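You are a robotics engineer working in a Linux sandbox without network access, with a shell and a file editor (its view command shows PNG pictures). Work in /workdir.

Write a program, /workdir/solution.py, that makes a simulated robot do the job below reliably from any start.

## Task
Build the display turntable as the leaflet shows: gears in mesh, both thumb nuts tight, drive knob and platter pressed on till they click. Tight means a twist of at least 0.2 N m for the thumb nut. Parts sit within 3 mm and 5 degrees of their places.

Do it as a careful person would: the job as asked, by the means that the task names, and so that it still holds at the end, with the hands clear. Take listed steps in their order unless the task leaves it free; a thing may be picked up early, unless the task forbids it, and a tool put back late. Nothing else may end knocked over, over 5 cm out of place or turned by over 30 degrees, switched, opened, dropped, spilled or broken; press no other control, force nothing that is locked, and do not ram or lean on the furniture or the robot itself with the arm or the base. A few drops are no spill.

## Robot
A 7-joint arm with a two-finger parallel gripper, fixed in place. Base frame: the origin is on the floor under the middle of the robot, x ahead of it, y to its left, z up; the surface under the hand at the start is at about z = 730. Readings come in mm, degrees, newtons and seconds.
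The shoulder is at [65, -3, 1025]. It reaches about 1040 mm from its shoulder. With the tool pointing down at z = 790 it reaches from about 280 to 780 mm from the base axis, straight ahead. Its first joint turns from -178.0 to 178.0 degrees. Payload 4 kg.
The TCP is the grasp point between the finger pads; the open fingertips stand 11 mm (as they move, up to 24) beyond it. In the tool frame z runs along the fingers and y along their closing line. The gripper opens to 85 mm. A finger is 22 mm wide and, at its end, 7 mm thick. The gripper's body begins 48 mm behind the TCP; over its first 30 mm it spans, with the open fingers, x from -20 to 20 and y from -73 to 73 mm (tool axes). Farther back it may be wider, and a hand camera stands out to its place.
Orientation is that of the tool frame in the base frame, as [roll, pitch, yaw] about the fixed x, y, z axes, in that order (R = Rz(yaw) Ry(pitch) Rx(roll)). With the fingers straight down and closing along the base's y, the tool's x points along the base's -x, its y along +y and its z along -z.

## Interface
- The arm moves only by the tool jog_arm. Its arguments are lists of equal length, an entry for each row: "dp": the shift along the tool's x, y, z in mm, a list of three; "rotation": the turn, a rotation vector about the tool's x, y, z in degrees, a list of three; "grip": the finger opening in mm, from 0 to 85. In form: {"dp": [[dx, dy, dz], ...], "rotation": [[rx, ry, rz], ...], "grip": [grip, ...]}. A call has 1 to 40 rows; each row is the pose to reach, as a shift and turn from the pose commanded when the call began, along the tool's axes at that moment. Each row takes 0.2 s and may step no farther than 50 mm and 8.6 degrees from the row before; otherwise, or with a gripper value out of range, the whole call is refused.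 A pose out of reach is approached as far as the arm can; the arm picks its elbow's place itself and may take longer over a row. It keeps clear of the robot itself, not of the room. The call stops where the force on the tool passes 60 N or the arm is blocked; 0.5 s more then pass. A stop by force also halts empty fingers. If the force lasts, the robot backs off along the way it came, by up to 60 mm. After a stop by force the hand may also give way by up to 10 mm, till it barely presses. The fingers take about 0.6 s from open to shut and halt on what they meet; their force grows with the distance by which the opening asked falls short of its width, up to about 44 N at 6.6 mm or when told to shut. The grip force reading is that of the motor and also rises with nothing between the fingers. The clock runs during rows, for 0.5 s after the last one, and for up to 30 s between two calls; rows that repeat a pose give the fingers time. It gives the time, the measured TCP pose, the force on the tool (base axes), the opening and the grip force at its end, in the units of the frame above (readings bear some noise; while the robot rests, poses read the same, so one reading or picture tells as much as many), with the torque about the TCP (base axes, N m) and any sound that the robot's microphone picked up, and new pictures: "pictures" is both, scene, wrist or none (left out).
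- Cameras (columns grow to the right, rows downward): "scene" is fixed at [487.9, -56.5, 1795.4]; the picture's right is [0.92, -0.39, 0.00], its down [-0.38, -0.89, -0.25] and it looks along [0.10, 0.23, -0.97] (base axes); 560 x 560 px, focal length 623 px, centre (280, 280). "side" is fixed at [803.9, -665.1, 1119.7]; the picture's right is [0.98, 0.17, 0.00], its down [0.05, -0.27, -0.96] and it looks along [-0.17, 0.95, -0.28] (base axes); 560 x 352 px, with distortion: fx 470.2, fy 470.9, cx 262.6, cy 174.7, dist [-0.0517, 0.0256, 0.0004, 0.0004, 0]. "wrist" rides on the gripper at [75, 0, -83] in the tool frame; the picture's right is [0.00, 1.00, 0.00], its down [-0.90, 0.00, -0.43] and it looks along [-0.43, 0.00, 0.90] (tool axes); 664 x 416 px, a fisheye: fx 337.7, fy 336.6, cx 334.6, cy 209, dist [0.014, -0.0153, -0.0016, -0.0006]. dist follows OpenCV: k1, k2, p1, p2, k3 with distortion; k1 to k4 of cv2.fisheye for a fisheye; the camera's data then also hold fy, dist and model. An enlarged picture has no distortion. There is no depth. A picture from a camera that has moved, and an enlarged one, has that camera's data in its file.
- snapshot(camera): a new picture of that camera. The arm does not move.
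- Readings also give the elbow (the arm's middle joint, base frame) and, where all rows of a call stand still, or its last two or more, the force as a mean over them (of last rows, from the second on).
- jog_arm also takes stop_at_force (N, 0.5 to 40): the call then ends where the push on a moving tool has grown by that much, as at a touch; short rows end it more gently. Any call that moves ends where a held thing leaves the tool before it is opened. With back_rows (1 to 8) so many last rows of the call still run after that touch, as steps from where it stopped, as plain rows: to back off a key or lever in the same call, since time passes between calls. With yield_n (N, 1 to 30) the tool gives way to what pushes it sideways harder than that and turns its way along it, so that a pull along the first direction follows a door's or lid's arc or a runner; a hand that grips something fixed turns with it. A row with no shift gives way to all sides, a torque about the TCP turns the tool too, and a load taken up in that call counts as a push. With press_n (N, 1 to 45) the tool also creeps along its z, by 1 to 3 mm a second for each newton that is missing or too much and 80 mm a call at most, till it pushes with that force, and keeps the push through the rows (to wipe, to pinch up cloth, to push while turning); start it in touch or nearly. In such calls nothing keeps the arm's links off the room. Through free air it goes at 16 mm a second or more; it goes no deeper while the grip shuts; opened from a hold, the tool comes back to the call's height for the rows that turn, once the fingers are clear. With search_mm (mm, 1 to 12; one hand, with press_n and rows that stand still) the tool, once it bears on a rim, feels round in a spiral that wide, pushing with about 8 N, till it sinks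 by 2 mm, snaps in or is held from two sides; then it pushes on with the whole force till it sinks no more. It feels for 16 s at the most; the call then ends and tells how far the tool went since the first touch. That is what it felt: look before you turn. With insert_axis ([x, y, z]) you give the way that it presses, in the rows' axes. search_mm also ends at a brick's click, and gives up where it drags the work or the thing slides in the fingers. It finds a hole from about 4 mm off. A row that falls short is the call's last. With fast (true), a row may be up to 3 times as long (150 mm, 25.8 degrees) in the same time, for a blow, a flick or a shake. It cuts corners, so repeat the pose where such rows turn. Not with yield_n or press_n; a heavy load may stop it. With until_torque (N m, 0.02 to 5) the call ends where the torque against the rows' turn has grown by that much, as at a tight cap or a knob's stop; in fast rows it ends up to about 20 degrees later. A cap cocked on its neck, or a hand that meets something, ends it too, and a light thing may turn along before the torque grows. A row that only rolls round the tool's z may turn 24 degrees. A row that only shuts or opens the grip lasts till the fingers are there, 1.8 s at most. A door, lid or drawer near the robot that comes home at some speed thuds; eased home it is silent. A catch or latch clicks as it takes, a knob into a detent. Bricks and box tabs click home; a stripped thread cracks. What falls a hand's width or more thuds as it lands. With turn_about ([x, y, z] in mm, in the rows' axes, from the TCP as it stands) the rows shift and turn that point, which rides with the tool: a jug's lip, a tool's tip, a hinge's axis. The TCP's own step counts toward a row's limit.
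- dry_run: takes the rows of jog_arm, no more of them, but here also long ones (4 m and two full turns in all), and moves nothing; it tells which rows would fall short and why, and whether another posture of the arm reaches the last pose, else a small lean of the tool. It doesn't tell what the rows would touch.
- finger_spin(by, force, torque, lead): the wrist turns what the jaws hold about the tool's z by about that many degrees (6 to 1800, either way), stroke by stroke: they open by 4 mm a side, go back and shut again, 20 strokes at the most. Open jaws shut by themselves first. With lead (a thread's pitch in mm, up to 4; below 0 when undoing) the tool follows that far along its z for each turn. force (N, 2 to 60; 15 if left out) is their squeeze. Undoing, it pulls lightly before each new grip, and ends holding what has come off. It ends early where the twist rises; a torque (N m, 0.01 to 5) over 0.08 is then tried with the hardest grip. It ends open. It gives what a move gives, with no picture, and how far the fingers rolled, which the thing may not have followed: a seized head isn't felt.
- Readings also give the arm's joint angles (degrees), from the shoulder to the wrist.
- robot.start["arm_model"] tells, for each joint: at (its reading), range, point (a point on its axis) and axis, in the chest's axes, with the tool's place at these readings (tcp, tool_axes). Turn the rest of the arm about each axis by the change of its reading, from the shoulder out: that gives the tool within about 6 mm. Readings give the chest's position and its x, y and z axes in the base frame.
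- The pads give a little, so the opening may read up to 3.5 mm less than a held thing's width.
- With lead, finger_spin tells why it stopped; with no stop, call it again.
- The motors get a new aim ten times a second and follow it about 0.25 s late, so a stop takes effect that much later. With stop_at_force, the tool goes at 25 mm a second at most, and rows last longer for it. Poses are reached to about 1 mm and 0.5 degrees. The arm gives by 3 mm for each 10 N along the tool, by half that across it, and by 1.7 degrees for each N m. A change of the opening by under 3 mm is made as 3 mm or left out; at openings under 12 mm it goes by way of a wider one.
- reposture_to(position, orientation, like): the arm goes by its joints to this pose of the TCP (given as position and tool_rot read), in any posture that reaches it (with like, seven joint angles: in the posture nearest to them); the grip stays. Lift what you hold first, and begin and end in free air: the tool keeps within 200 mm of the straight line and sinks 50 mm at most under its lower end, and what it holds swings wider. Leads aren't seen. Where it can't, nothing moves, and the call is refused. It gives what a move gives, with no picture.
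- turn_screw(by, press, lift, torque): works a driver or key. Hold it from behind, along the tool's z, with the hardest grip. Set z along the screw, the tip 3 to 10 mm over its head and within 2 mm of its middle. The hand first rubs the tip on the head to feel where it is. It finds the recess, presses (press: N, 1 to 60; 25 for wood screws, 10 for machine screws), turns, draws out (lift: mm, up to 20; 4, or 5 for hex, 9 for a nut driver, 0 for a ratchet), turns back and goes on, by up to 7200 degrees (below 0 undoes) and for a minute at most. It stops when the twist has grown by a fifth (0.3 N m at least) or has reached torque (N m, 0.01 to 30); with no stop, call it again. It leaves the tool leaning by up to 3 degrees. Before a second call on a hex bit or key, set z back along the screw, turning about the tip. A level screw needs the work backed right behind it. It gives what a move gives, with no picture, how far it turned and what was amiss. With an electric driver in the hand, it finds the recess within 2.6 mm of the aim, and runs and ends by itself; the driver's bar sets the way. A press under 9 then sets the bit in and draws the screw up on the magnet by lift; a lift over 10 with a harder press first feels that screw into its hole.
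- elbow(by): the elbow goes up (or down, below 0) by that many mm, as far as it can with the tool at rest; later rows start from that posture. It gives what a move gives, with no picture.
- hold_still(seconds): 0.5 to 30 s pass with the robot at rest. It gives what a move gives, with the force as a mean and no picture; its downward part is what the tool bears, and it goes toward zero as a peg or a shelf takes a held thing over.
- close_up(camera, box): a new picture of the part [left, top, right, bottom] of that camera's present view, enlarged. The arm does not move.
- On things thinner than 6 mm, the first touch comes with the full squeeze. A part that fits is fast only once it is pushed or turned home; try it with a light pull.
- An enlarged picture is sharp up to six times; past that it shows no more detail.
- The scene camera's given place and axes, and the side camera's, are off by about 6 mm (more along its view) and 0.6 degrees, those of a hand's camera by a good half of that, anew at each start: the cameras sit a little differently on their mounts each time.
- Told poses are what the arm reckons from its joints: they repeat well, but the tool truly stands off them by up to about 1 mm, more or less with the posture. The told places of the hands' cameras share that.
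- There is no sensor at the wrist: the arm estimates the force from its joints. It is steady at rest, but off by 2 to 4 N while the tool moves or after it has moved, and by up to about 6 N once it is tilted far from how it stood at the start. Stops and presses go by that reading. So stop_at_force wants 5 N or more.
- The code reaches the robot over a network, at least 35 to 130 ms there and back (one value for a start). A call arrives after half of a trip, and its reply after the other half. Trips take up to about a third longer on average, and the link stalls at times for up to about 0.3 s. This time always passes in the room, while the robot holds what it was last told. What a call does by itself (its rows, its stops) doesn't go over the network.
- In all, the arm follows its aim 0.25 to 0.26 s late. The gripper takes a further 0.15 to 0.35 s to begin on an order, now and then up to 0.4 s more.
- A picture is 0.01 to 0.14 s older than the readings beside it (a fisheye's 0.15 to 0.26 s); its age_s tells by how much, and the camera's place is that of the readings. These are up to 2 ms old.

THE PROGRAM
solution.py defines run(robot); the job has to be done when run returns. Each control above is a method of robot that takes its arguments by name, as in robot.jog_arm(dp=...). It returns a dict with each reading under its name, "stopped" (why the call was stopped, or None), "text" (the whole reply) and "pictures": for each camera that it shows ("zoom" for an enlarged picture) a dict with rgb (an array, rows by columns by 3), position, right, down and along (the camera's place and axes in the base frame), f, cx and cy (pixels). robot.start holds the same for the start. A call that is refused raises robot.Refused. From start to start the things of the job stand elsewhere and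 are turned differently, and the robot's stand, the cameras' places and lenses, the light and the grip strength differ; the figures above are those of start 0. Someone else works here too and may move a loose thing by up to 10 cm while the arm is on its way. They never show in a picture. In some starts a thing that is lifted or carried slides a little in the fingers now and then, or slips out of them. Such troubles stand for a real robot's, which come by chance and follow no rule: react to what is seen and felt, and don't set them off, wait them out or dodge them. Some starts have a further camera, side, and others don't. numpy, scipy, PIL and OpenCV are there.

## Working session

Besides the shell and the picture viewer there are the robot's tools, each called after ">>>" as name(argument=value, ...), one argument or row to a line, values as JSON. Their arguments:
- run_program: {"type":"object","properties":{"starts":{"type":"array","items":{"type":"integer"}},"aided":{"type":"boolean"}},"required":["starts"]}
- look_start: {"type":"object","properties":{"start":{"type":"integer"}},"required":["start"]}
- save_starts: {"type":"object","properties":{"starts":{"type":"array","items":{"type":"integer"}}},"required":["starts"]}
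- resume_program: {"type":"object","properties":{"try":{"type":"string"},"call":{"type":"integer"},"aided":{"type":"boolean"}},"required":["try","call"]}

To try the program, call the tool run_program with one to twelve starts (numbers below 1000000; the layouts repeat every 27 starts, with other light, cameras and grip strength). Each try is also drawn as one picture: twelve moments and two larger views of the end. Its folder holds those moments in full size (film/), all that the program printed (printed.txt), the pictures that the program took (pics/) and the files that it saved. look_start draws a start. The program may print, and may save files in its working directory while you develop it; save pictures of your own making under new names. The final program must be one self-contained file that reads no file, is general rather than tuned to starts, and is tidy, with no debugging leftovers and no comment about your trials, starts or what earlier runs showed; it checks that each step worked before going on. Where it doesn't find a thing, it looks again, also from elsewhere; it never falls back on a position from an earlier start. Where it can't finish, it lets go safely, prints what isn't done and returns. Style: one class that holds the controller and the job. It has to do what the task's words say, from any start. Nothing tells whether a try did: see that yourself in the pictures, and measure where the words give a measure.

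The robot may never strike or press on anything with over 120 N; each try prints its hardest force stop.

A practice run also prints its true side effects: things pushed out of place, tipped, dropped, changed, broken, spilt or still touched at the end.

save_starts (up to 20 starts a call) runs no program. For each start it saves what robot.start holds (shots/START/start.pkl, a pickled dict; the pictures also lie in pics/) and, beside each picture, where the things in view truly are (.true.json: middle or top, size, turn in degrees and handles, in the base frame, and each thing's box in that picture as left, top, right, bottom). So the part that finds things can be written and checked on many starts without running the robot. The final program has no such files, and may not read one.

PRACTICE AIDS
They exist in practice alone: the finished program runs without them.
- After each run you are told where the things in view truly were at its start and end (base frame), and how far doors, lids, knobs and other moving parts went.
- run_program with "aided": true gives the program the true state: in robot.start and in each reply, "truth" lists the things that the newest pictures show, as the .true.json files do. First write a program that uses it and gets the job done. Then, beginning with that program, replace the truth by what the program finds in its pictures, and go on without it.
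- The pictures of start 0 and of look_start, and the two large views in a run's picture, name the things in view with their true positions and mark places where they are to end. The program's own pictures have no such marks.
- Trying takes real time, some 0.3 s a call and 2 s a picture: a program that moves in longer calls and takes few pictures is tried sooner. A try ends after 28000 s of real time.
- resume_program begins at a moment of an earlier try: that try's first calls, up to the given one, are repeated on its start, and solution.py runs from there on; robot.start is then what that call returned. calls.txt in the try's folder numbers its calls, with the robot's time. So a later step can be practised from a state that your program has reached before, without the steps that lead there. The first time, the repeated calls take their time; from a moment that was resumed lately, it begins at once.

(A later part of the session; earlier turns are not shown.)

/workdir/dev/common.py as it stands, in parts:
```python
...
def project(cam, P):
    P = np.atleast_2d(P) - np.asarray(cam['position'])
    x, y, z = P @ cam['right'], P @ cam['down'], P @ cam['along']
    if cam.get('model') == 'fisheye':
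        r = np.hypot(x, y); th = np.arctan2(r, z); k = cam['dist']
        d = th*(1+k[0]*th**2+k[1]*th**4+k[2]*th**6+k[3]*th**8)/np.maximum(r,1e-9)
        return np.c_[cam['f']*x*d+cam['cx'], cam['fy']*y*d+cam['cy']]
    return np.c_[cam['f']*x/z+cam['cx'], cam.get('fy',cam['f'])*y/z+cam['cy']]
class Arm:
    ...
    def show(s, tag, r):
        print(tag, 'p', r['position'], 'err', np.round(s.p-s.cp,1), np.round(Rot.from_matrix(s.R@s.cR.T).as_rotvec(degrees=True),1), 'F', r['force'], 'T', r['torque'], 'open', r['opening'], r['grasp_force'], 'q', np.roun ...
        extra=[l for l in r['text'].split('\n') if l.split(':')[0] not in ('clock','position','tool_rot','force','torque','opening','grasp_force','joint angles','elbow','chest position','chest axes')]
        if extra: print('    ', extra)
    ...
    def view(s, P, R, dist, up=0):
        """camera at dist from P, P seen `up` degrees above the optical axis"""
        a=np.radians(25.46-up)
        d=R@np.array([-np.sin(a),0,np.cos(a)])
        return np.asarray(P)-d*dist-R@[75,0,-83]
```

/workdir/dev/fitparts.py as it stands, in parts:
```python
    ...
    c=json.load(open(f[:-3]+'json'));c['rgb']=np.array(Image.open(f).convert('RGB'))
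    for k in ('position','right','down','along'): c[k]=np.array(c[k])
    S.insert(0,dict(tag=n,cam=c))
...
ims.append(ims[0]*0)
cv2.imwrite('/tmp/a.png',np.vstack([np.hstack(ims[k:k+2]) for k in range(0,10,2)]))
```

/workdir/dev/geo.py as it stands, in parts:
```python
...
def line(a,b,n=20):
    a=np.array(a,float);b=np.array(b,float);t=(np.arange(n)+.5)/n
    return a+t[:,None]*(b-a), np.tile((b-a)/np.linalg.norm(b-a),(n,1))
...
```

>>> run_program(
  starts=[0],
)

```text
start 0: the program ran to its end; ended at 22 s after 14 calls; force stops 0; side effects: none; picture: runs/007_start0/film.png
truly, at the start (base frame, mm): turntable base middle [647.0, 270.0, 760.0], turned 150.0 degrees; red gear middle [456.0, 512.0, 754.0], turned 70.0 degrees; yellow gear middle [363.0, 398.0, 742.0], turned -141.0 degrees; white gear middle [487.0, 425.0, 754.0], turned -141.0 degrees; bridge bar middle [527.0, 237.0, 736.0], turned -45.0 degrees; spacer middle [290.0, 426.0, 743.0], turned -159.0 degrees; spacer middle [447.0, 372.0, 743.0], turned 82.0 degrees; model mount middle [721.0, 92.0, 765.0], turned 86.0 degrees; thumb nut middle [414.0, 263.0, 738.0], turned 11.0 degrees; thumb nut middle [641.0, 88.0, 738.0], turned -140.0 degrees; drive knob middle [779.0, 5.0, 742.0], turned -111.0 degrees; platter middle [887.0, 126.0, 743.0], turned 170.0 degrees; yellow lead middle [227.0, 587.0, 732.0]; yellow plug middle [328.0, 660.0, 736.0], turned -45.0 degrees; yellow plug middle [299.0, 688.0, 736.0], turned -45.0 degrees; blue lead middle [152.0, 661.0, 732.0]
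truly, at the end (base frame, mm): turntable base middle [647.0, 270.0, 760.0], turned 150.0 degrees; red gear middle [456.0, 512.0, 754.0], turned 70.0 degrees; yellow gear middle [363.0, 398.0, 742.0], turned -141.0 degrees; white gear middle [487.0, 425.0, 754.0], turned -141.0 degrees; bridge bar middle [527.0, 237.0, 736.0], turned -45.0 degrees; spacer middle [290.0, 426.0, 743.0], turned -159.0 degrees; spacer middle [447.0, 372.0, 743.0], turned 82.0 degrees; model mount middle [721.0, 92.0, 765.0], turned 86.0 degrees; thumb nut middle [414.0, 263.0, 738.0], turned 11.0 degrees; thumb nut middle [641.0, 88.0, 738.0], turned -140.0 degrees; drive knob middle [779.0, 5.0, 742.0], turned -111.0 degrees; platter middle [887.0, 126.0, 743.0], turned 170.0 degrees; leaflet middle [738.0, 448.0, 865.0], turned -45.0 degrees; black polish bottle middle [1074.0, -156.0, 767.0], turned -135.0 degrees; green polish bottle middle [1034.0, -196.0, 767.0], turned -135.0 degrees
go p [400.2, 249.9, 979.8] err [ 0.2 -0.1 -0.2] [ 0.1  0.1 -0.2] F [-0.6, -1.3, 0.5] T [0.08, -0.04, 0.1] open 85.2 0.1 q [53 20 22 97 -8 66 62] t 3.0 
     ["joints allow a turn about the tool's z of: [290.0, -130.0]"]
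go p [620.2, -30.2, 900.0] err [ 0.2 -0.2  0. ] [-0.   0.1  0. ] F [-1.7, -1.1, -0.8] T [0.11, -0.2, 0.1] open 85.2 0.1 q [ 18  45  41  75 -30  70  34] t 6.3 
     ['mean force: [-1.75, -1.31, -0.75]', "joints allow a turn about the tool's z of: [230.0, -200.0]"]
go p [620.2, -30.1, 900.2] err [ 0.2 -0.1  0.2] [-0.   0.1  0. ] F [-1.7, -1.1, -0.9] T [0.1, -0.2, 0.09] open 30.4 0.1 q [ 18  45  41  75 -30  70  34] t 8.9 
     ['mean force: [-1.77, -1.12, -0.85]', "joints allow a turn about the tool's z of: [230.0, -200.0]"]
go p [619.7, -30.0, 900.1] err [-0.3  0.   0.1] [-0.1 -0.  -0.1] F [-0.7, -1.7, -0.6] T [0.18, -0.13, 0.12] open 84.8 0.1 q [  7  42  19  75 -14  66 113] t 12.7 
     ['mean force: [-0.67, -1.67, -0.58]', "joints allow a turn about the tool's z of: [320.0, -110.0]"]
go p [619.6, -30.0, 899.9] err [-0.4  0.  -0.1] [-0.1 -0.  -0.1] F [-0.6, -1.7, -0.6] T [0.17, -0.12, 0.14] open 29.6 0.1 q [  7  42  19  75 -14  66 113] t 15.1 
     ['mean force: [-0.68, -1.71, -0.6]', "joints allow a turn about the tool's z of: [320.0, -110.0]"]
go p [700.0, 60.3, 950.7] err [0.  0.3 0.7] [0.2 0.1 0.2] F [-0.5, -1.8, 1.0] T [0.06, 0.01, 0.11] open 85.2 0.0 q [ 20  39  33  77 -35  55  41] t 18.1 
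     ["joints allow a turn about the tool's z of: [230.0, -190.0]"]
go p [860.4, 180.8, 900.1] err [0.4 0.8 0.1] [0.  0.  0.1] F [0.8, -2.1, 2.6] T [0.06, 0.34, 0.24] open 85.2 0.2 q [ 28  59  39  55 -47  42   1] t 20.2 
     ['mean force: [0.88, -1.91, 2.53]', "joints allow a turn about the tool's z of: [180.0, -220.0]"]
go p [900.4, 169.7, 900.1] err [ 0.4 -0.3  0.1] [-0.1 -0.1 -0.2] F [0.7, -3.0, 1.3] T [0.07, 0.14, 0.34] open 85.2 0.0 q [ 15  61  26  54 -66  39   3] t 22.1 
     ['mean force: [0.73, -3.02, 1.32]', "joints allow a turn about the tool's z of: [180.0, -230.0]"]
```

```bash
cd /workdir/dev; python3 - <<'EOF'
from common import *
S=pickle.load(open('../runs/007_start0/shots.pkl','rb'))
ims=[]
for k,s in enumerate(S[:4]):
    ax=0 if k<2 else 1
    u=np.arange(-130,130,.65);w=np.arange(-330,50,.65)
    U,W=np.meshgrid(u,w);P=np.zeros(U.shape+(3,));P[...,ax]=U;P[...,2]=W
    uv=project(s['cam'],P.reshape(-1,3)@s['R'].T+s['p']).reshape(U.shape+(2,)).astype(np.float32)
    im=cv2.remap(s['cam']['rgb'],uv[...,0],uv[...,1],cv2.INTER_LINEAR)
    im=(255*(im/255.)**.6).astype(np.uint8)
    for a in range(-100,101,50): cv2.line(im,(int((a+130)/.65),0),(int((a+130)/.65),999),(255,0,255),1)
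    for a in range(-300,51,50): cv2.line(im,(0,int((a+330)/.65)),(999,int((a+330)/.65)),(255,0,255),1);cv2.putText(im,str(a),(0,int((a+330)/.65)),0,.4,(255,255,0))
    ims.append(im)
top=np.hstack(ims);bot=np.hstack([S[4]['cam']['rgb'],S[5]['cam']['rgb']]);bot=np.pad(bot,((0,0),(0,top.shape[1]-bot.shape[1]),(0,0)))
cv2.imwrite('/tmp/a.png',np.vstack([top,bot])[...,::-1])
EOF
```

```text
(no output)
```

View /tmp/a.png

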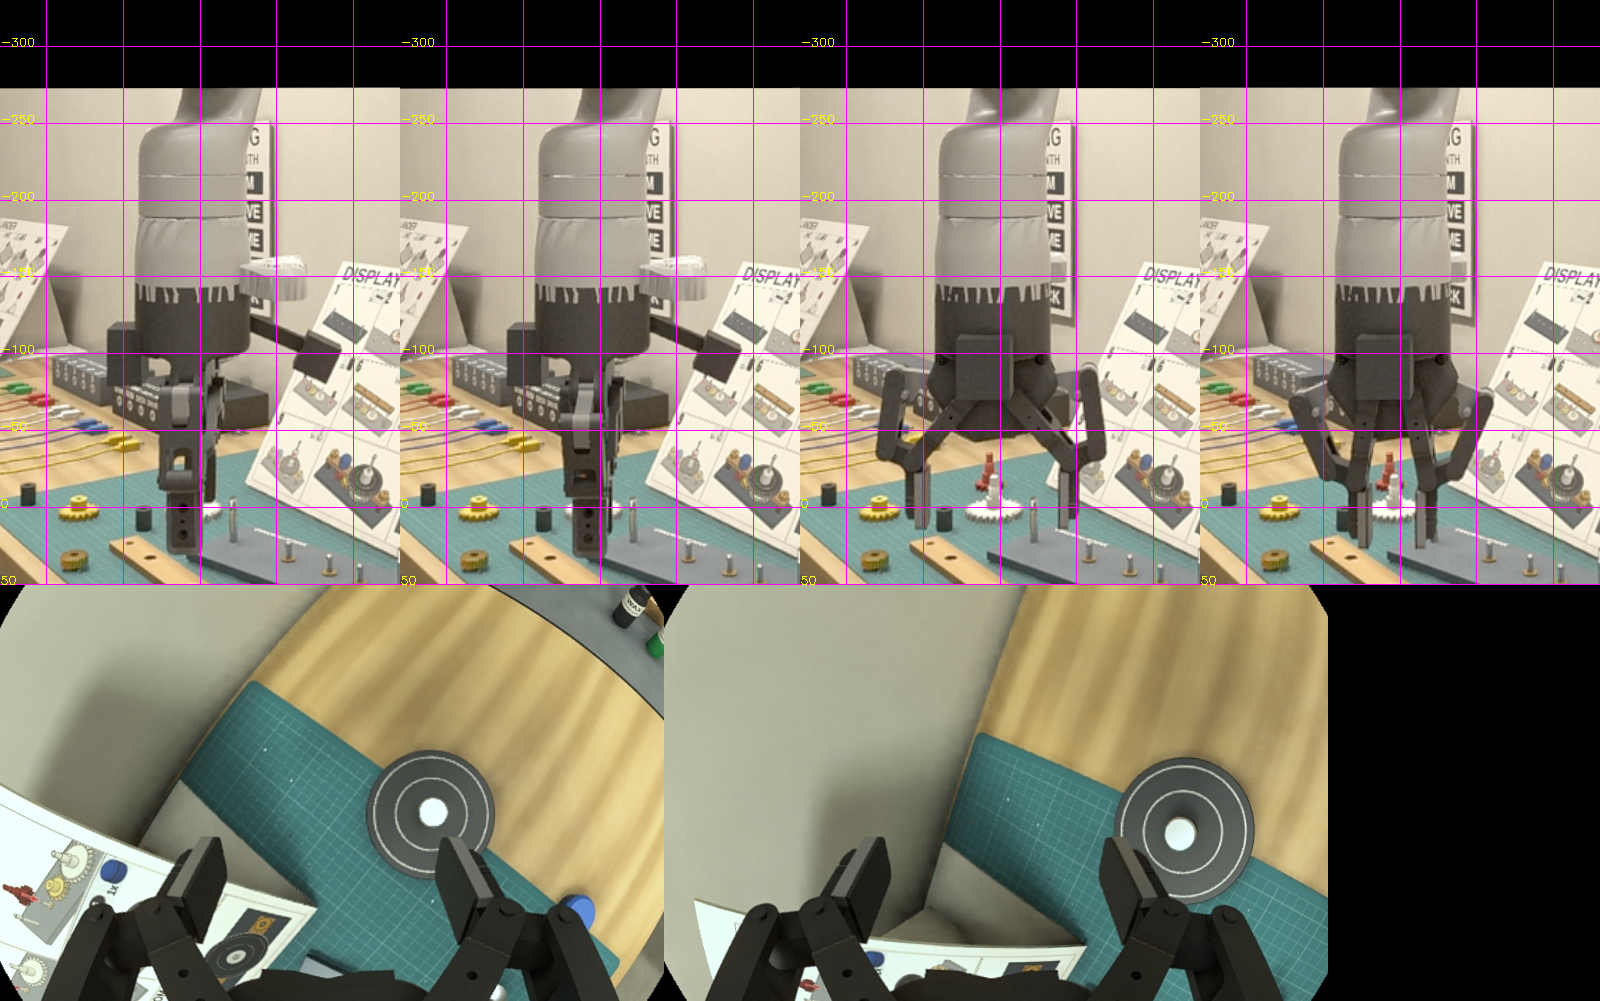

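```bash
cd /workdir; cat > dev/p1_shapes.py <<'EOF'
"""Builds the display turntable in the order of its leaflet.

Lengths are in mm, angles in degrees and poses are 4 x 4 matrices in the robot's base frame.
Things are found and measured by fitting their outlines to the edges in the pictures.
"""
from types import SimpleNamespace

import cv2
import numpy as np
from scipy.optimize import least_squares
from scipy.spatial.transform import Rotation

# ---------------------------------------------------------------- the kit

POSTS = (-103.0, 103.0)
PINS = {'red gear': -57.0, 'yellow gear': -21.5, 'white gear': 29.0}
TEETH = {'red gear': 12, 'yellow gear': 16, 'white gear': 24}
PLATE_TOP, WASHER_TOP, PIN_TOP, POST_TOP = 12.0, 14.0, 30.0, 57.0
BAR_FOOT, BAR_TOP, SHAFT_TOP = 35.0, 44.0, 58.0
THREAD_PITCH = 1.25


def shape(drums=(), blocks=(), rings=(), walls=(), lines=(), **more):
    """A thing in its own frame, standing on z = 0 with everything round centred on the x axis.

    Solids: drums (x, radius, z0, z1) and blocks (low corner, high corner).
    Edges: rings (x, radius, z), walls (x, radius, z0, z1) and lines (start, end, weight).
    """
    return SimpleNamespace(drums=list(drums), blocks=list(blocks), rings=list(rings),
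                           walls=list(walls), lines=list(lines), **more)


def outline(half_x, half_y, z, weight):
    corners = [(-half_x, -half_y, z), (half_x, -half_y, z), (half_x, half_y, z), (-half_x, half_y, z)]
    return [(corners[i - 1], corners[i], weight) for i in range(4)]


def gear(teeth, shaft, colour):
    root, tip = 1.25 * teeth - 3.125, 1.25 * teeth + 2.5
    drums = [(0, tip, 0, 6), (0, root, 6, 8), (0, 9, 8, 20)]
    rings = [(0, root, 8), (0, 9, 20)]
    walls = [(0, 9, 8, 20)]
    if shaft:
        drums += [(0, 6, 20, 31.2), (0, 4.5, 31.2, 42.8)]
        rings += [(0, 6, 31.2), (0, 4.5, 42.8), (0, 3.3, 44)]
        walls += [(0, 6, 20, 31.2), (0, 4.5, 31.2, 42.8)]
    else:
        rings += [(0, 3.2, 20)]
    return shape(drums, rings=rings, walls=walls, radius=tip, height=44 if shaft else 20,
                 grip_width=18, grip_from=8, grip_to=20, colour=colour, face=(8, 9.5, root - 0.5),
                 mark=(8, [root]))


# grip_*: the width of the band that the fingers hold, and its lower and upper end.
# face: height and radii of a ring-shaped area that has the thing's colour.
# mark: height and radii of the rings by which it is first spotted.
SHAPES = {
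    'white gear': gear(24, True, 'white'),
    'yellow gear': gear(16, False, 'yellow'),
    'red gear': gear(12, True, 'red'),
    'spacer': shape([(0, 9, 0, 23)], rings=[(0, 9, 23), (0, 4.35, 23), (0, 9, 0)], walls=[(0, 9, 0, 23)],
                    radius=9, height=23, grip_width=18, grip_from=2, grip_to=23,
                    colour='dark', face=(23, 5, 8), mark=(23, [9, 4.35])),
    'thumb nut': shape([(0, 13, 0, 13)], rings=[(0, 12.9, 13), (0, 4.35, 13), (0, 13, 0)],
                       walls=[(0, 13, 0, 13)], radius=13, height=13, grip_width=26, grip_from=0.5,
                       grip_to=13, colour='brass', face=(13, 6, 11), mark=(13, [12.9, 4.35])),
    'drive knob': shape([(0, 18, 0, 17), (0, 15, 17, 20)], rings=[(0, 15, 20), (0, 18, 17), (0, 18, 0)],
                        walls=[(0, 18, 0, 17)], radius=18, height=20, grip_width=36, grip_from=1.5,
                        grip_to=17, colour='blue', face=(20, 2, 13), mark=(18, [18, 15])),
    'platter': shape([(0, 55, 0, 6), (0, 12, 6, 20.5)],
                     rings=[(0, 55, 6), (0, 48.75, 6), (0, 47.25, 6), (0, 30.75, 6), (0, 29.25, 6), (0, 10.6, 22)],
                     radius=55, height=22, grip_width=24, grip_from=6.5, grip_to=20.5,
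                     colour='dark', face=(6, 33, 45), mark=(6, [55, 48.75, 30.75])),
    'model mount': shape([(0, 16, 0, 21), (0, 4, 21, 58), (0, 6, 58, 62.7)],
                         rings=[(0, 16, 21), (0, 16, 0), (0, 6, 62.7), (0, 3, 66)],
                         walls=[(0, 16, 0, 21), (0, 4, 26, 56)], radius=16, height=66, grip_width=32,
                         grip_from=2.5, grip_to=21, colour='steel', face=(23, 7, 14), mark=(21, [16])),
    'bridge bar': shape(blocks=[((-118, -16, 0), (118, 16, 9))], lines=outline(118, 16, 9, 0.5),
                        rings=[(x, 4.35, 9) for x in POSTS] + [(-57, 6.35, 9), (29, 6.35, 9)],
                        radius=119, height=9, grip_width=32, grip_from=0, grip_to=9),
    'base': shape([(x, 3, WASHER_TOP, PIN_TOP - 1) for x in PINS.values()]
                  + [(x, 4, PLATE_TOP, POST_TOP - 1) for x in POSTS],
                  blocks=[((-125, -45, 0), (125, 45, 10.9))], lines=outline(124.6, 44.4, 11.1, 0.1),
                  rings=[(x, r, z) for x in PINS.values() for r, z in ((7, WASHER_TOP), (2, PIN_TOP))]
                  + [(x, 3, POST_TOP) for x in POSTS],
                  walls=[(x, 4, PLATE_TOP, POST_TOP - 4) for x in POSTS], radius=133, height=POST_TOP),
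}

# The leaflet's frame lies in its sheet, at the middle of the foot: x along the foot, z up the sheet.
LEAFLET_LEAN, WALL_BEHIND_LEAFLET = 27.0, 193.0
SHAPES['leaflet'] = shape(
    blocks=[((-210, 0.2, 0), (210, 3, 297))],
    lines=[((-210, 0, 0), (210, 0, 0), 1), ((-210, 0, 0), (-210, 0, 297), 1), ((210, 0, 0), (210, 0, 297), 1)])

# ---------------------------------------------------------------- the hand

CAMERA_AT = np.array([75.0, 0.0, -83.0])
CAMERA_PITCH = 25.5


def finger_reach(opening):
    """How far the fingertips stand beyond the TCP; the fingers swing forward as they shut."""
    return np.sqrt(57.15 ** 2 - (opening / 2 - 5.44) ** 2) - 32.7


def hand_shape(opening):
    """The gripper as it hides things from its own camera, in the tool frame."""
    gap, tip = opening / 2, finger_reach(opening)
    blocks = [((-22, -45, -140), (22, 45, -55))]
    for low, high in (((-12, gap - 0.8, tip - 39), (12, gap + 14, tip + 1.5)),
                      ((-20, gap - 3, -60), (20, gap + 32, tip - 39))):
        blocks += [(low, high), ((low[0], -high[1], low[2]), (high[0], -low[1], high[2]))]
    return shape(blocks=blocks)


def hand_balls(opening):
    """The hand and wrist as balls (x, y, z, radius) in the tool frame."""
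    gap, tip = opening / 2, finger_reach(opening)
    side = [(x, gap + r, tip - back, r) for back, r in ((4, 4), (12, 5), (21, 6.5), (31, 7))
            for x in (r - 11, 0, 11 - r)]
    side += [(x, y, z, 13) for x in (-7, 7)
             for y, z in ((gap + 17, tip - 48), (gap / 2 + 38, tip / 2 - 60), (50 + gap / 4, -78))]
    side += [(0, 22, -76, 24), (52, 28, -148, 23)]
    middle = [(-44, 0, -97, 27), (81, 0, -95, 26), (50, 0, -115, 14)]
    middle += [(0, 0, z, 42) for z in (-115, -145, -175, -205)] + [(0, 0, z, 52) for z in (-250, -310)]
    return np.array(side + [(x, -y, z, r) for x, y, z, r in side] + middle)


# ---------------------------------------------------------------- geometry

UP = np.array([0.0, 0.0, 1.0])
inverse, norm = np.linalg.inv, np.linalg.norm


def frame(position=(0, 0, 0), rotation=(0, 0, 0)):
    """A pose from a position and a rotation vector."""
    pose = np.eye(4)
    pose[:3, :3] = Rotation.from_rotvec(rotation, degrees=True).as_matrix()
    pose[:3, 3] = position
    return pose


def upright(position, yaw=0.0):
    return frame(position, (0, 0, yaw))


def shifted(pose, by):
    return frame(by) @ pose


def carry(pose, points):
    return np.asarray(points, float) @ pose[:3, :3].T + pose[:3, 3]


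def rotation_of(pose):
    return Rotation.from_matrix(pose[:3, :3]).as_rotvec(degrees=True)


def heading(vector):
    return float(np.degrees(np.arctan2(vector[1], vector[0])))


def level(azimuth):
    return np.array([np.cos(np.radians(azimuth)), np.sin(np.radians(azimuth)), 0.0])


def unit(vectors):
    return vectors / np.maximum(norm(vectors, axis=-1, keepdims=True), 1e-9)


def wrap(angle, period=360.0):
    return (angle + period / 2) % period - period / 2


def swing(start, end):
    """The shortest rotation vector that takes one direction to another."""
    axis = np.cross(start, end)
    return unit(axis) * np.degrees(np.arctan2(norm(axis), np.dot(start, end)))


def tilt_of(pose):
    return float(norm(swing(UP, pose[:3, 2])))


def hand_pose(position, yaw, lean=(0, 0, 0)):
    """The tool pointing down with its camera towards yaw, then leant by a rotation vector."""
    return frame(position, lean) @ upright((0, 0, 0), yaw) @ frame(rotation=(180, 0, 0))


def yaw_and_lean(pose):
    lean = swing(-UP, pose[:3, 2])
    return heading((frame(rotation=-lean) @ pose)[:3, 0]), lean


def lean_towards(azimuth, tilt):
    return level(azimuth - 90) * tilt


def circle(radius, count):
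    angles = np.arange(count) * 2 * np.pi / count
    return radius * np.column_stack([np.cos(angles), np.sin(angles), np.zeros(count)])


def distance_to(body, pose, points):
    """The distance of each point from the body's solids; below zero inside them."""
    local = carry(inverse(pose), points)
    excess = [np.column_stack([np.hypot(local[:, 0] - x, local[:, 1]) - radius,
                               np.maximum(z0 - local[:, 2], local[:, 2] - z1)])
              for x, radius, z0, z1 in body.drums]
    excess += [np.maximum(np.subtract(low, local), local - high) for low, high in body.blocks]
    return np.min([norm(np.maximum(e, 0), axis=1) + np.minimum(e.max(axis=1), 0) for e in excess], axis=0)


def hidden_by(body, pose, points, eye):
    """Tells for each point whether the body stands between it and the eye."""
    to_body = inverse(pose)
    start = carry(to_body, points)
    ray = carry(to_body, eye) - start
    ray[np.abs(ray) < 1e-9] = 1e-9
    hidden = np.zeros(len(start), bool)
    for x, radius, z0, z1 in body.drums:
        ends = np.clip(np.sort((np.array([z0 + 0.05, z1 - 0.05]) - start[:, 2:]) / ray[:, 2:]), 0, 1)
        offset, flat = start[:, :2] - (x, 0), ray[:, :2]
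        nearest = np.clip(-(offset * flat).sum(1) / (flat * flat).sum(1), ends[:, 0], ends[:, 1])
        hidden |= (ends[:, 1] > ends[:, 0]) & (norm(offset + flat * nearest[:, None], axis=1) < radius - 0.12)
    for low, high in body.blocks:
        ends = np.sort(np.stack([(np.add(low, 0.05) - start) / ray, (np.add(high, -0.05) - start) / ray]), axis=0)
        hidden |= np.maximum(ends[0].max(1), 0) < np.minimum(ends[1].min(1), 1)
    return hidden


EOF
cat > dev/p2_vision.py <<'EOF'
# ---------------------------------------------------------------- pictures


def make_view(picture, correction):
    """A picture with its camera; the correction is the error of the camera's told pose."""
    told = np.eye(4)
    told[:3, :3] = Rotation.from_matrix(
        np.column_stack([picture['right'], picture['down'], picture['along']])).as_matrix()
    told[:3, 3] = picture['position']
    return SimpleNamespace(
        told=told, pose=told @ correction, rgb=picture['rgb'],
        smooth=cv2.GaussianBlur(picture['rgb'].astype(np.float32), (0, 0), 0.9),
        focal=np.array([picture['f'], picture.get('fy', picture['f'])]),
        centre=np.array([picture['cx'], picture['cy']]),
        model=picture.get('model'), dist=picture.get('dist'), screens=[])


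def project(view, points):
    """Pixel positions of points; what is behind the camera falls far outside the picture."""
    local = carry(inverse(view.pose), points)
    flat, depth = local[..., :2], local[..., 2:]
    if view.model == 'fisheye':
        radius = np.maximum(norm(flat, axis=-1, keepdims=True), 1e-9)
        angle = np.arctan2(radius, depth)
        flat = flat / radius * angle * np.polyval([*view.dist[::-1], 1], np.minimum(angle, 1.4) ** 2)
    else:
        flat = flat / np.maximum(depth, 1e-3)
        if view.dist is not None:
            square = np.minimum((flat ** 2).sum(-1, keepdims=True), 1.5)
            flat = flat * (1 + view.dist[0] * square + view.dist[1] * square ** 2)
    return np.clip(flat * view.focal + view.centre - 0.5, -3e4, 3e4)


def sample(image, pixels):
    """Values of the image at pixel positions, given as an array of rows by columns by two."""
    return cv2.remap(image, pixels.astype(np.float32), None, cv2.INTER_LINEAR, borderMode=cv2.BORDER_REPLICATE)


def in_sight(view, points, margin=4):
    """Tells for each point whether it is in the picture and behind none of the view's screens."""
    pixels = project(view, points)
    seen = ((pixels > margin) & (pixels < np.array(view.rgb.shape[1::-1]) - margin)).all(axis=-1)
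    for body, pose in view.screens:
        seen[seen] = ~hidden_by(body, pose, points[seen], view.pose[:3, 3])
    return seen


def pixels_per_mm(view, point):
    return view.focal[0] / norm(point - view.pose[:3, 3])


def edge_points(view, body, pose):
    """Points along the body's edges that the view should show.

    Gives for each: its place in the body's frame and in the world, its weight, its pixel, the
    direction across the edge in the picture and in the world, and the pixels per mm that way.
    """
    eye = carry(inverse(pose), view.pose[:3, 3])
    pieces = []
    for x, radius, z in body.rings:
        spokes = circle(1, int(np.clip(radius * 5, 20, 56)))
        pieces.append((spokes * radius + (x, 0, z), np.cross(UP, spokes), 1.0))
    lines = list(body.lines)
    for x, radius, z0, z1 in body.walls:
        toward = eye - (x, 0, 0)
        spread = np.degrees(np.arccos(min(1.0, radius / max(norm(toward[:2]), 1e-6))))
        if spread > 45:
            for side in (-1, 1):
                foot = level(heading(toward) + side * spread) * radius + (x, 0, 0)
                lines.append((foot + UP * z0, foot + UP * z1, 1.0))
    for start, end, weight in lines:
        run = np.subtract(end, start)
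        count = int(np.clip(norm(run) / 2, 5, 24))
        along = (np.arange(count)[:, None] + 1) / (count + 1)
        pieces.append((start + along * run, np.tile(unit(run), (count, 1)), weight))
    local = np.vstack([piece[0] for piece in pieces])
    tangent = np.vstack([piece[1] for piece in pieces]) @ pose[:3, :3].T
    weight = np.concatenate([np.full(len(piece[0]), piece[2]) for piece in pieces])
    world = carry(pose, local)
    keep = in_sight(view, world) & ~hidden_by(body, pose, world, view.pose[:3, 3])
    local, world, tangent = local[keep], world[keep], tangent[keep]
    across = unit(np.cross(world - view.pose[:3, 3], tangent))
    pixel = project(view, world)
    normal = unit(project(view, world + 0.1 * tangent) - pixel)[:, ::-1] * (1, -1)
    scale = ((project(view, world + 0.1 * across) - pixel) * normal).sum(1) / 0.1
    return SimpleNamespace(local=local, world=world, weight=weight[keep], pixel=pixel, across=across,
                           normal=normal * np.sign(scale)[:, None], scale=np.maximum(np.abs(scale), 1e-3),
                           count=len(local))


def match_edges(view, edges, reach):
    """Looks across each edge point for the picture's edge; gives its offset in mm and its strength."""
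    width = max(2.0, reach * float(np.median(edges.scale)))
    steps = np.arange(-np.ceil(width) - 1, np.ceil(width) + 1.01, 0.5)
    line = edges.pixel[:, None] + edges.normal[:, None] * steps[:, None]
    sideways = edges.normal[:, None, ::-1] * (1, -1)
    colours = sum(sample(view.smooth, line + k * sideways) for k in (-1.5, 0, 1.5)) / 3
    slope = norm(colours[:, 2:] - colours[:, :-2], axis=2)
    steps = steps[2:-2]
    left, middle, right = slope[:, :-2], slope[:, 1:-1], slope[:, 2:]
    merit = np.where((middle >= left) & (middle >= right), np.sqrt(middle) * np.exp(-0.8 * (steps / width) ** 2), 0)
    best = np.arange(edges.count), merit.argmax(axis=1)
    curve = np.minimum(left[best] - 2 * middle[best] + right[best], -1e-6)
    offset = steps[best[1]] + np.clip(0.25 * (left[best] - right[best]) / curve, -0.5, 0.5)
    return offset / edges.scale, np.where(merit[best] > 0, middle[best], 0)


def edge_map(image, blur):
    """The colour structure tensor (xx, xy, yy) of an image."""
    soft = cv2.GaussianBlur(image, (0, 0), blur)
    dx, dy = (cv2.Sobel(soft, cv2.CV_32F, *order) * (blur / 8) for order in ((1, 0), (0, 1)))
    return np.dstack([(dx * dx).sum(2), (dx * dy).sum(2), (dy * dy).sum(2)])


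def edge_merit(tensor, nx, ny):
    """Between 0 and 1: how clearly there is an edge across the direction (nx, ny)."""
    across = tensor[..., 0] * nx * nx + 2 * tensor[..., 1] * nx * ny + tensor[..., 2] * ny * ny
    along = tensor[..., 0] + tensor[..., 2] - across
    clear = np.maximum(np.sqrt(np.maximum(across, 0)) - 1.5 * np.sqrt(np.maximum(along, 0)), 0)
    return clear / (clear + 4)


def snap(view, body, poses, span, directions=((1, 0, 0), (0, 1, 0)), step=0.7):
    """The best of the poses, shifted by up to span along two directions to where its edges show best."""
    blur = round(max(1.0, 0.6 * step * pixels_per_mm(view, poses[0][:3, 3])), 1)
    maps = vars(view).setdefault('edge_maps', {})
    if blur not in maps:
        maps[blur] = edge_map(view.rgb.astype(np.float32), blur)
    ticks = np.arange(-round(span / step), round(span / step) + 1) * step
    grid = np.stack(np.meshgrid(ticks, ticks), axis=-1).reshape(-1, 2)
    directions = np.asarray(directions, float)
    best = -1.0, poses[0]
    for pose in poses:
        edges = edge_points(view, body, pose)
        if edges.count < 12:
            continue
        pixels = project(view, edges.world[None] + (grid @ directions)[:, None])
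        merit = edge_merit(sample(maps[blur], pixels), *edges.normal.T) @ edges.weight / edges.weight.sum()
        if merit.max() > best[0]:
            best = merit.max(), shifted(pose, grid[merit.argmax()] @ directions)
    return best[1]


def fit(view, body, pose, slack, reaches=(1.5, 1.0, 0.6, 0.5)):
    """Moves the pose till the body's edges lie on the picture's.

    slack: how far the pose may be off along and about its own x, y, z axes (0 holds it fixed).
    Gives the pose, its support (the share of edge points that meet an edge) and those points.
    """
    slack = np.asarray(slack, float)
    first, change = pose, np.zeros(6)
    for reach in (*reaches, None):
        edges = edge_points(view, body, pose)
        if edges.count < 20:
            return SimpleNamespace(pose=pose, support=0.0, count=edges.count)
        offset, strength = match_edges(view, edges, reach or reaches[-1])
        weight = edges.weight * np.clip((strength - 1.5) / 4, 0, 1)
        if reach is None:
            break
        across = edges.across @ pose[:3, :3]
        effect = np.hstack([across, np.radians(np.cross(edges.local, across))]) * slack
        softness = np.maximum(reach / 4, 0.35 / edges.scale)
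        step = np.zeros(6)
        for _ in range(6):
            trust = weight / (1 + ((offset - effect @ step) / softness) ** 2) / (2 * softness) ** 2
            step = np.linalg.solve(effect.T @ (effect * trust[:, None]) + np.eye(6),
                                   effect.T @ (trust * offset) - change)
        change += step
        pose = first @ frame((change * slack)[:3], (change * slack)[3:])
    met = (np.abs(offset) < np.maximum(0.25, 0.9 / edges.scale)) & (strength > 2.5)
    return SimpleNamespace(pose=pose, support=float(edges.weight @ met / edges.weight.sum()), count=edges.count,
                           local=edges.local, across=edges.across, weight=weight,
                           found=edges.world + edges.across * offset[:, None])


def tooth_phase(view, kind, pose):
    """The heading of one of the gear's teeth and how clearly the teeth show."""
    teeth = TEETH[kind]
    spokes = circle(1, 16 * teeth)
    points = carry(pose, spokes * (1.25 * teeth + 0.3) + UP * 7)
    seen = in_sight(view, points) & ~hidden_by(SHAPES[kind], pose, points, view.pose[:3, 3])
    if seen.sum() < 48:
        return 0.0, 0.0
    tint = sample(view.smooth, project(view, points[seen])[None])[0, :, 0]
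    wave = (tint - tint.mean()) @ (spokes[seen] @ (1, 1j, 0)) ** teeth
    phase = heading(pose[:3, 0]) + np.degrees(np.angle(wave)) / teeth
    return phase, float(abs(wave) / seen.sum() / (tint.std() + 1))


EOF
cat > dev/t1.py <<'EOF'
import pickle,sys,time
exec(open('p1_shapes.py').read()+open('p2_vision.py').read())
S=pickle.load(open('../runs/005_start0/shots_base.pkl','rb'))
corr=frame((1.4,2.65,-11.8),(-.1,-.02,.1))
for k,s in enumerate(S[:30]):
    v=make_view(s['cam'],corr); tp=np.eye(4);tp[:3,:3]=s['R'];tp[:3,3]=s['p']; v.screens=[(hand_shape(85),tp)]
    t=time.time();T=snap(v,SHAPES['base'],[upright((644,275,732.3),149.8)],8)
    r=fit(v,SHAPES['base'],T,(3,3,0,0,0,1))
    print(k,np.round(r.pose[:3,3],2),round(heading(r.pose[:3,0]),2),round(r.support,2),r.count,round(time.time()-t,2))
S=pickle.load(open('../runs/006_start0/shots_parts.pkl','rb'))
pos={'yellow gear':(363,398),'white gear':(487,425),'red gear':(456,512),'model mount':(721,92),'platter':(887,126)}
for s in S:
    if s['tag'] not in pos: continue
    v=make_view(s['cam'],corr); tp=np.eye(4);tp[:3,:3]=s['R'];tp[:3,3]=s['p']; v.screens=[(hand_shape(85),tp)]
    b=SHAPES[s['tag']];T=snap(v,b,[upright((*np.add(pos[s['tag']],(3,-4)),732.3))],8)
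    r=fit(v,b,T,(3,3,3,3,3,0))
    print(s['tag'],np.round(r.pose[:3,3],2),round(tilt_of(r.pose),2),round(r.support,2),r.count, np.round(tooth_phase(v,s['tag'],r.pose),2) if s['tag'] in TEETH else '')
EOF
cd dev; python3 t1.py
```

```text
0 [646.58 269.77 732.3 ] 149.56 0.99 350 0.08
1 [646.25 269.38 732.3 ] 149.92 0.98 78 0.07
2 [646.58 269.88 732.3 ] 149.56 1.0 108 0.05
3 [646.62 270.07 732.3 ] 149.73 1.0 58 0.05
4 [646.99 270.55 732.3 ] 149.94 0.99 77 0.05
5 [646.82 270.23 732.3 ] 149.55 0.98 350 0.05
6 [646.31 269.55 732.3 ] 150.04 1.0 79 0.05
7 [646.77 270.31 732.3 ] 149.55 1.0 106 0.05
8 [646.83 270.47 732.3 ] 149.71 1.0 58 0.05
9 [647.2  270.95 732.3 ] 149.94 0.99 79 0.05
10 [646.27 270.45 732.3 ] 149.58 0.98 329 0.05
11 [646.22 270.09 732.3 ] 149.83 0.98 54 0.05
12 [646.42 270.43 732.3 ] 149.58 1.0 105 0.05
13 [646.51 270.5  732.3 ] 149.79 1.0 50 0.04
14 [646.47 270.56 732.3 ] 149.59 0.98 83 0.05
15 [646.8  270.97 732.3 ] 149.52 0.97 350 0.05
16 [646.25 270.23 732.3 ] 149.9 0.99 77 0.05
17 [646.75 270.79 732.3 ] 149.53 0.99 108 0.05
18 [646.93 270.91 732.3 ] 149.85 0.99 58 0.05
19 [647.31 271.48 732.3 ] 150.07 0.99 78 0.05
20 [646.84 270.81 732.3 ] 149.53 0.95 351 0.05
21 [646.34 270.22 732.3 ] 149.88 0.99 79 0.05
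22 [646.76 270.65 732.3 ] 149.54 0.98 107 0.05
23 [646.91 270.81 732.3 ] 149.78 1.0 58 0.05
24 [647.3  271.45 732.3 ] 150.01 1.0 79 0.05
25 [646.98 270.82 732.3 ] 149.52 0.92 359 0.05
26 [646.31 269.92 732.3 ] 149.92 0.95 79 0.05
27 [646.89 270.6  732.3 ] 149.51 0.99 109 0.05
28 [647.01 270.77 732.3 ] 149.79 0.98 59 0.05
29 [647.25 271.28 732.3 ] 149.89 0.98 80 0.05
yellow gear [362.47 397.96 732.22] 0.15 0.92 133 [-6.06  0.63]
yellow gear [362.57 398.69 732.21] 0.2 0.93 125 [-5.93  0.62]
yellow gear [362.55 397.79 732.38] 0.1 0.93 133 [-5.98  0.62]
yellow gear [363.1  399.37 732.7 ] 0.1 0.94 119 [-5.81  0.63]
white gear [486.58 425.   732.26] 0.01 0.93 186 [-5.56  0.62]
white gear [486.54 425.72 731.79] 0.17 0.86 183 [-5.56  0.59]
white gear [486.78 425.2  731.42] 0.03 0.95 185 [-5.47  0.61]
white gear [486.83 424.68 731.84] 0.05 0.96 183 [-5.54  0.6 ]
red gear [455.42 511.87 732.29] 0.1 0.95 176 [10.09  0.6 ]
red gear [455.32 512.52 732.3 ] 0.02 0.87 60 [9.78 0.61]
red gear [455.41 512.7  732.2 ] 0.06 0.87 172 [9.93 0.61]
red gear [455.42 512.14 732.27] 0.04 0.88 171 [9.98 0.61]
model mount [721.32  93.52 730.85] 0.16 0.74 180 
model mount [721.23  94.45 731.73] 0.06 0.69 182 
model mount [721.28  91.12 731.88] 0.55 0.74 180 
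model mount [715.86  92.9  733.25] 2.52 0.63 180 
platter [887.2  126.57 732.54] 0.35 0.91 333 
platter [887.69 126.99 732.06] 0.15 0.79 319 
platter [886.84 126.31 731.38] 0.35 0.81 333 
platter [887.   126.55 731.85] 0.33 0.81 333 
```

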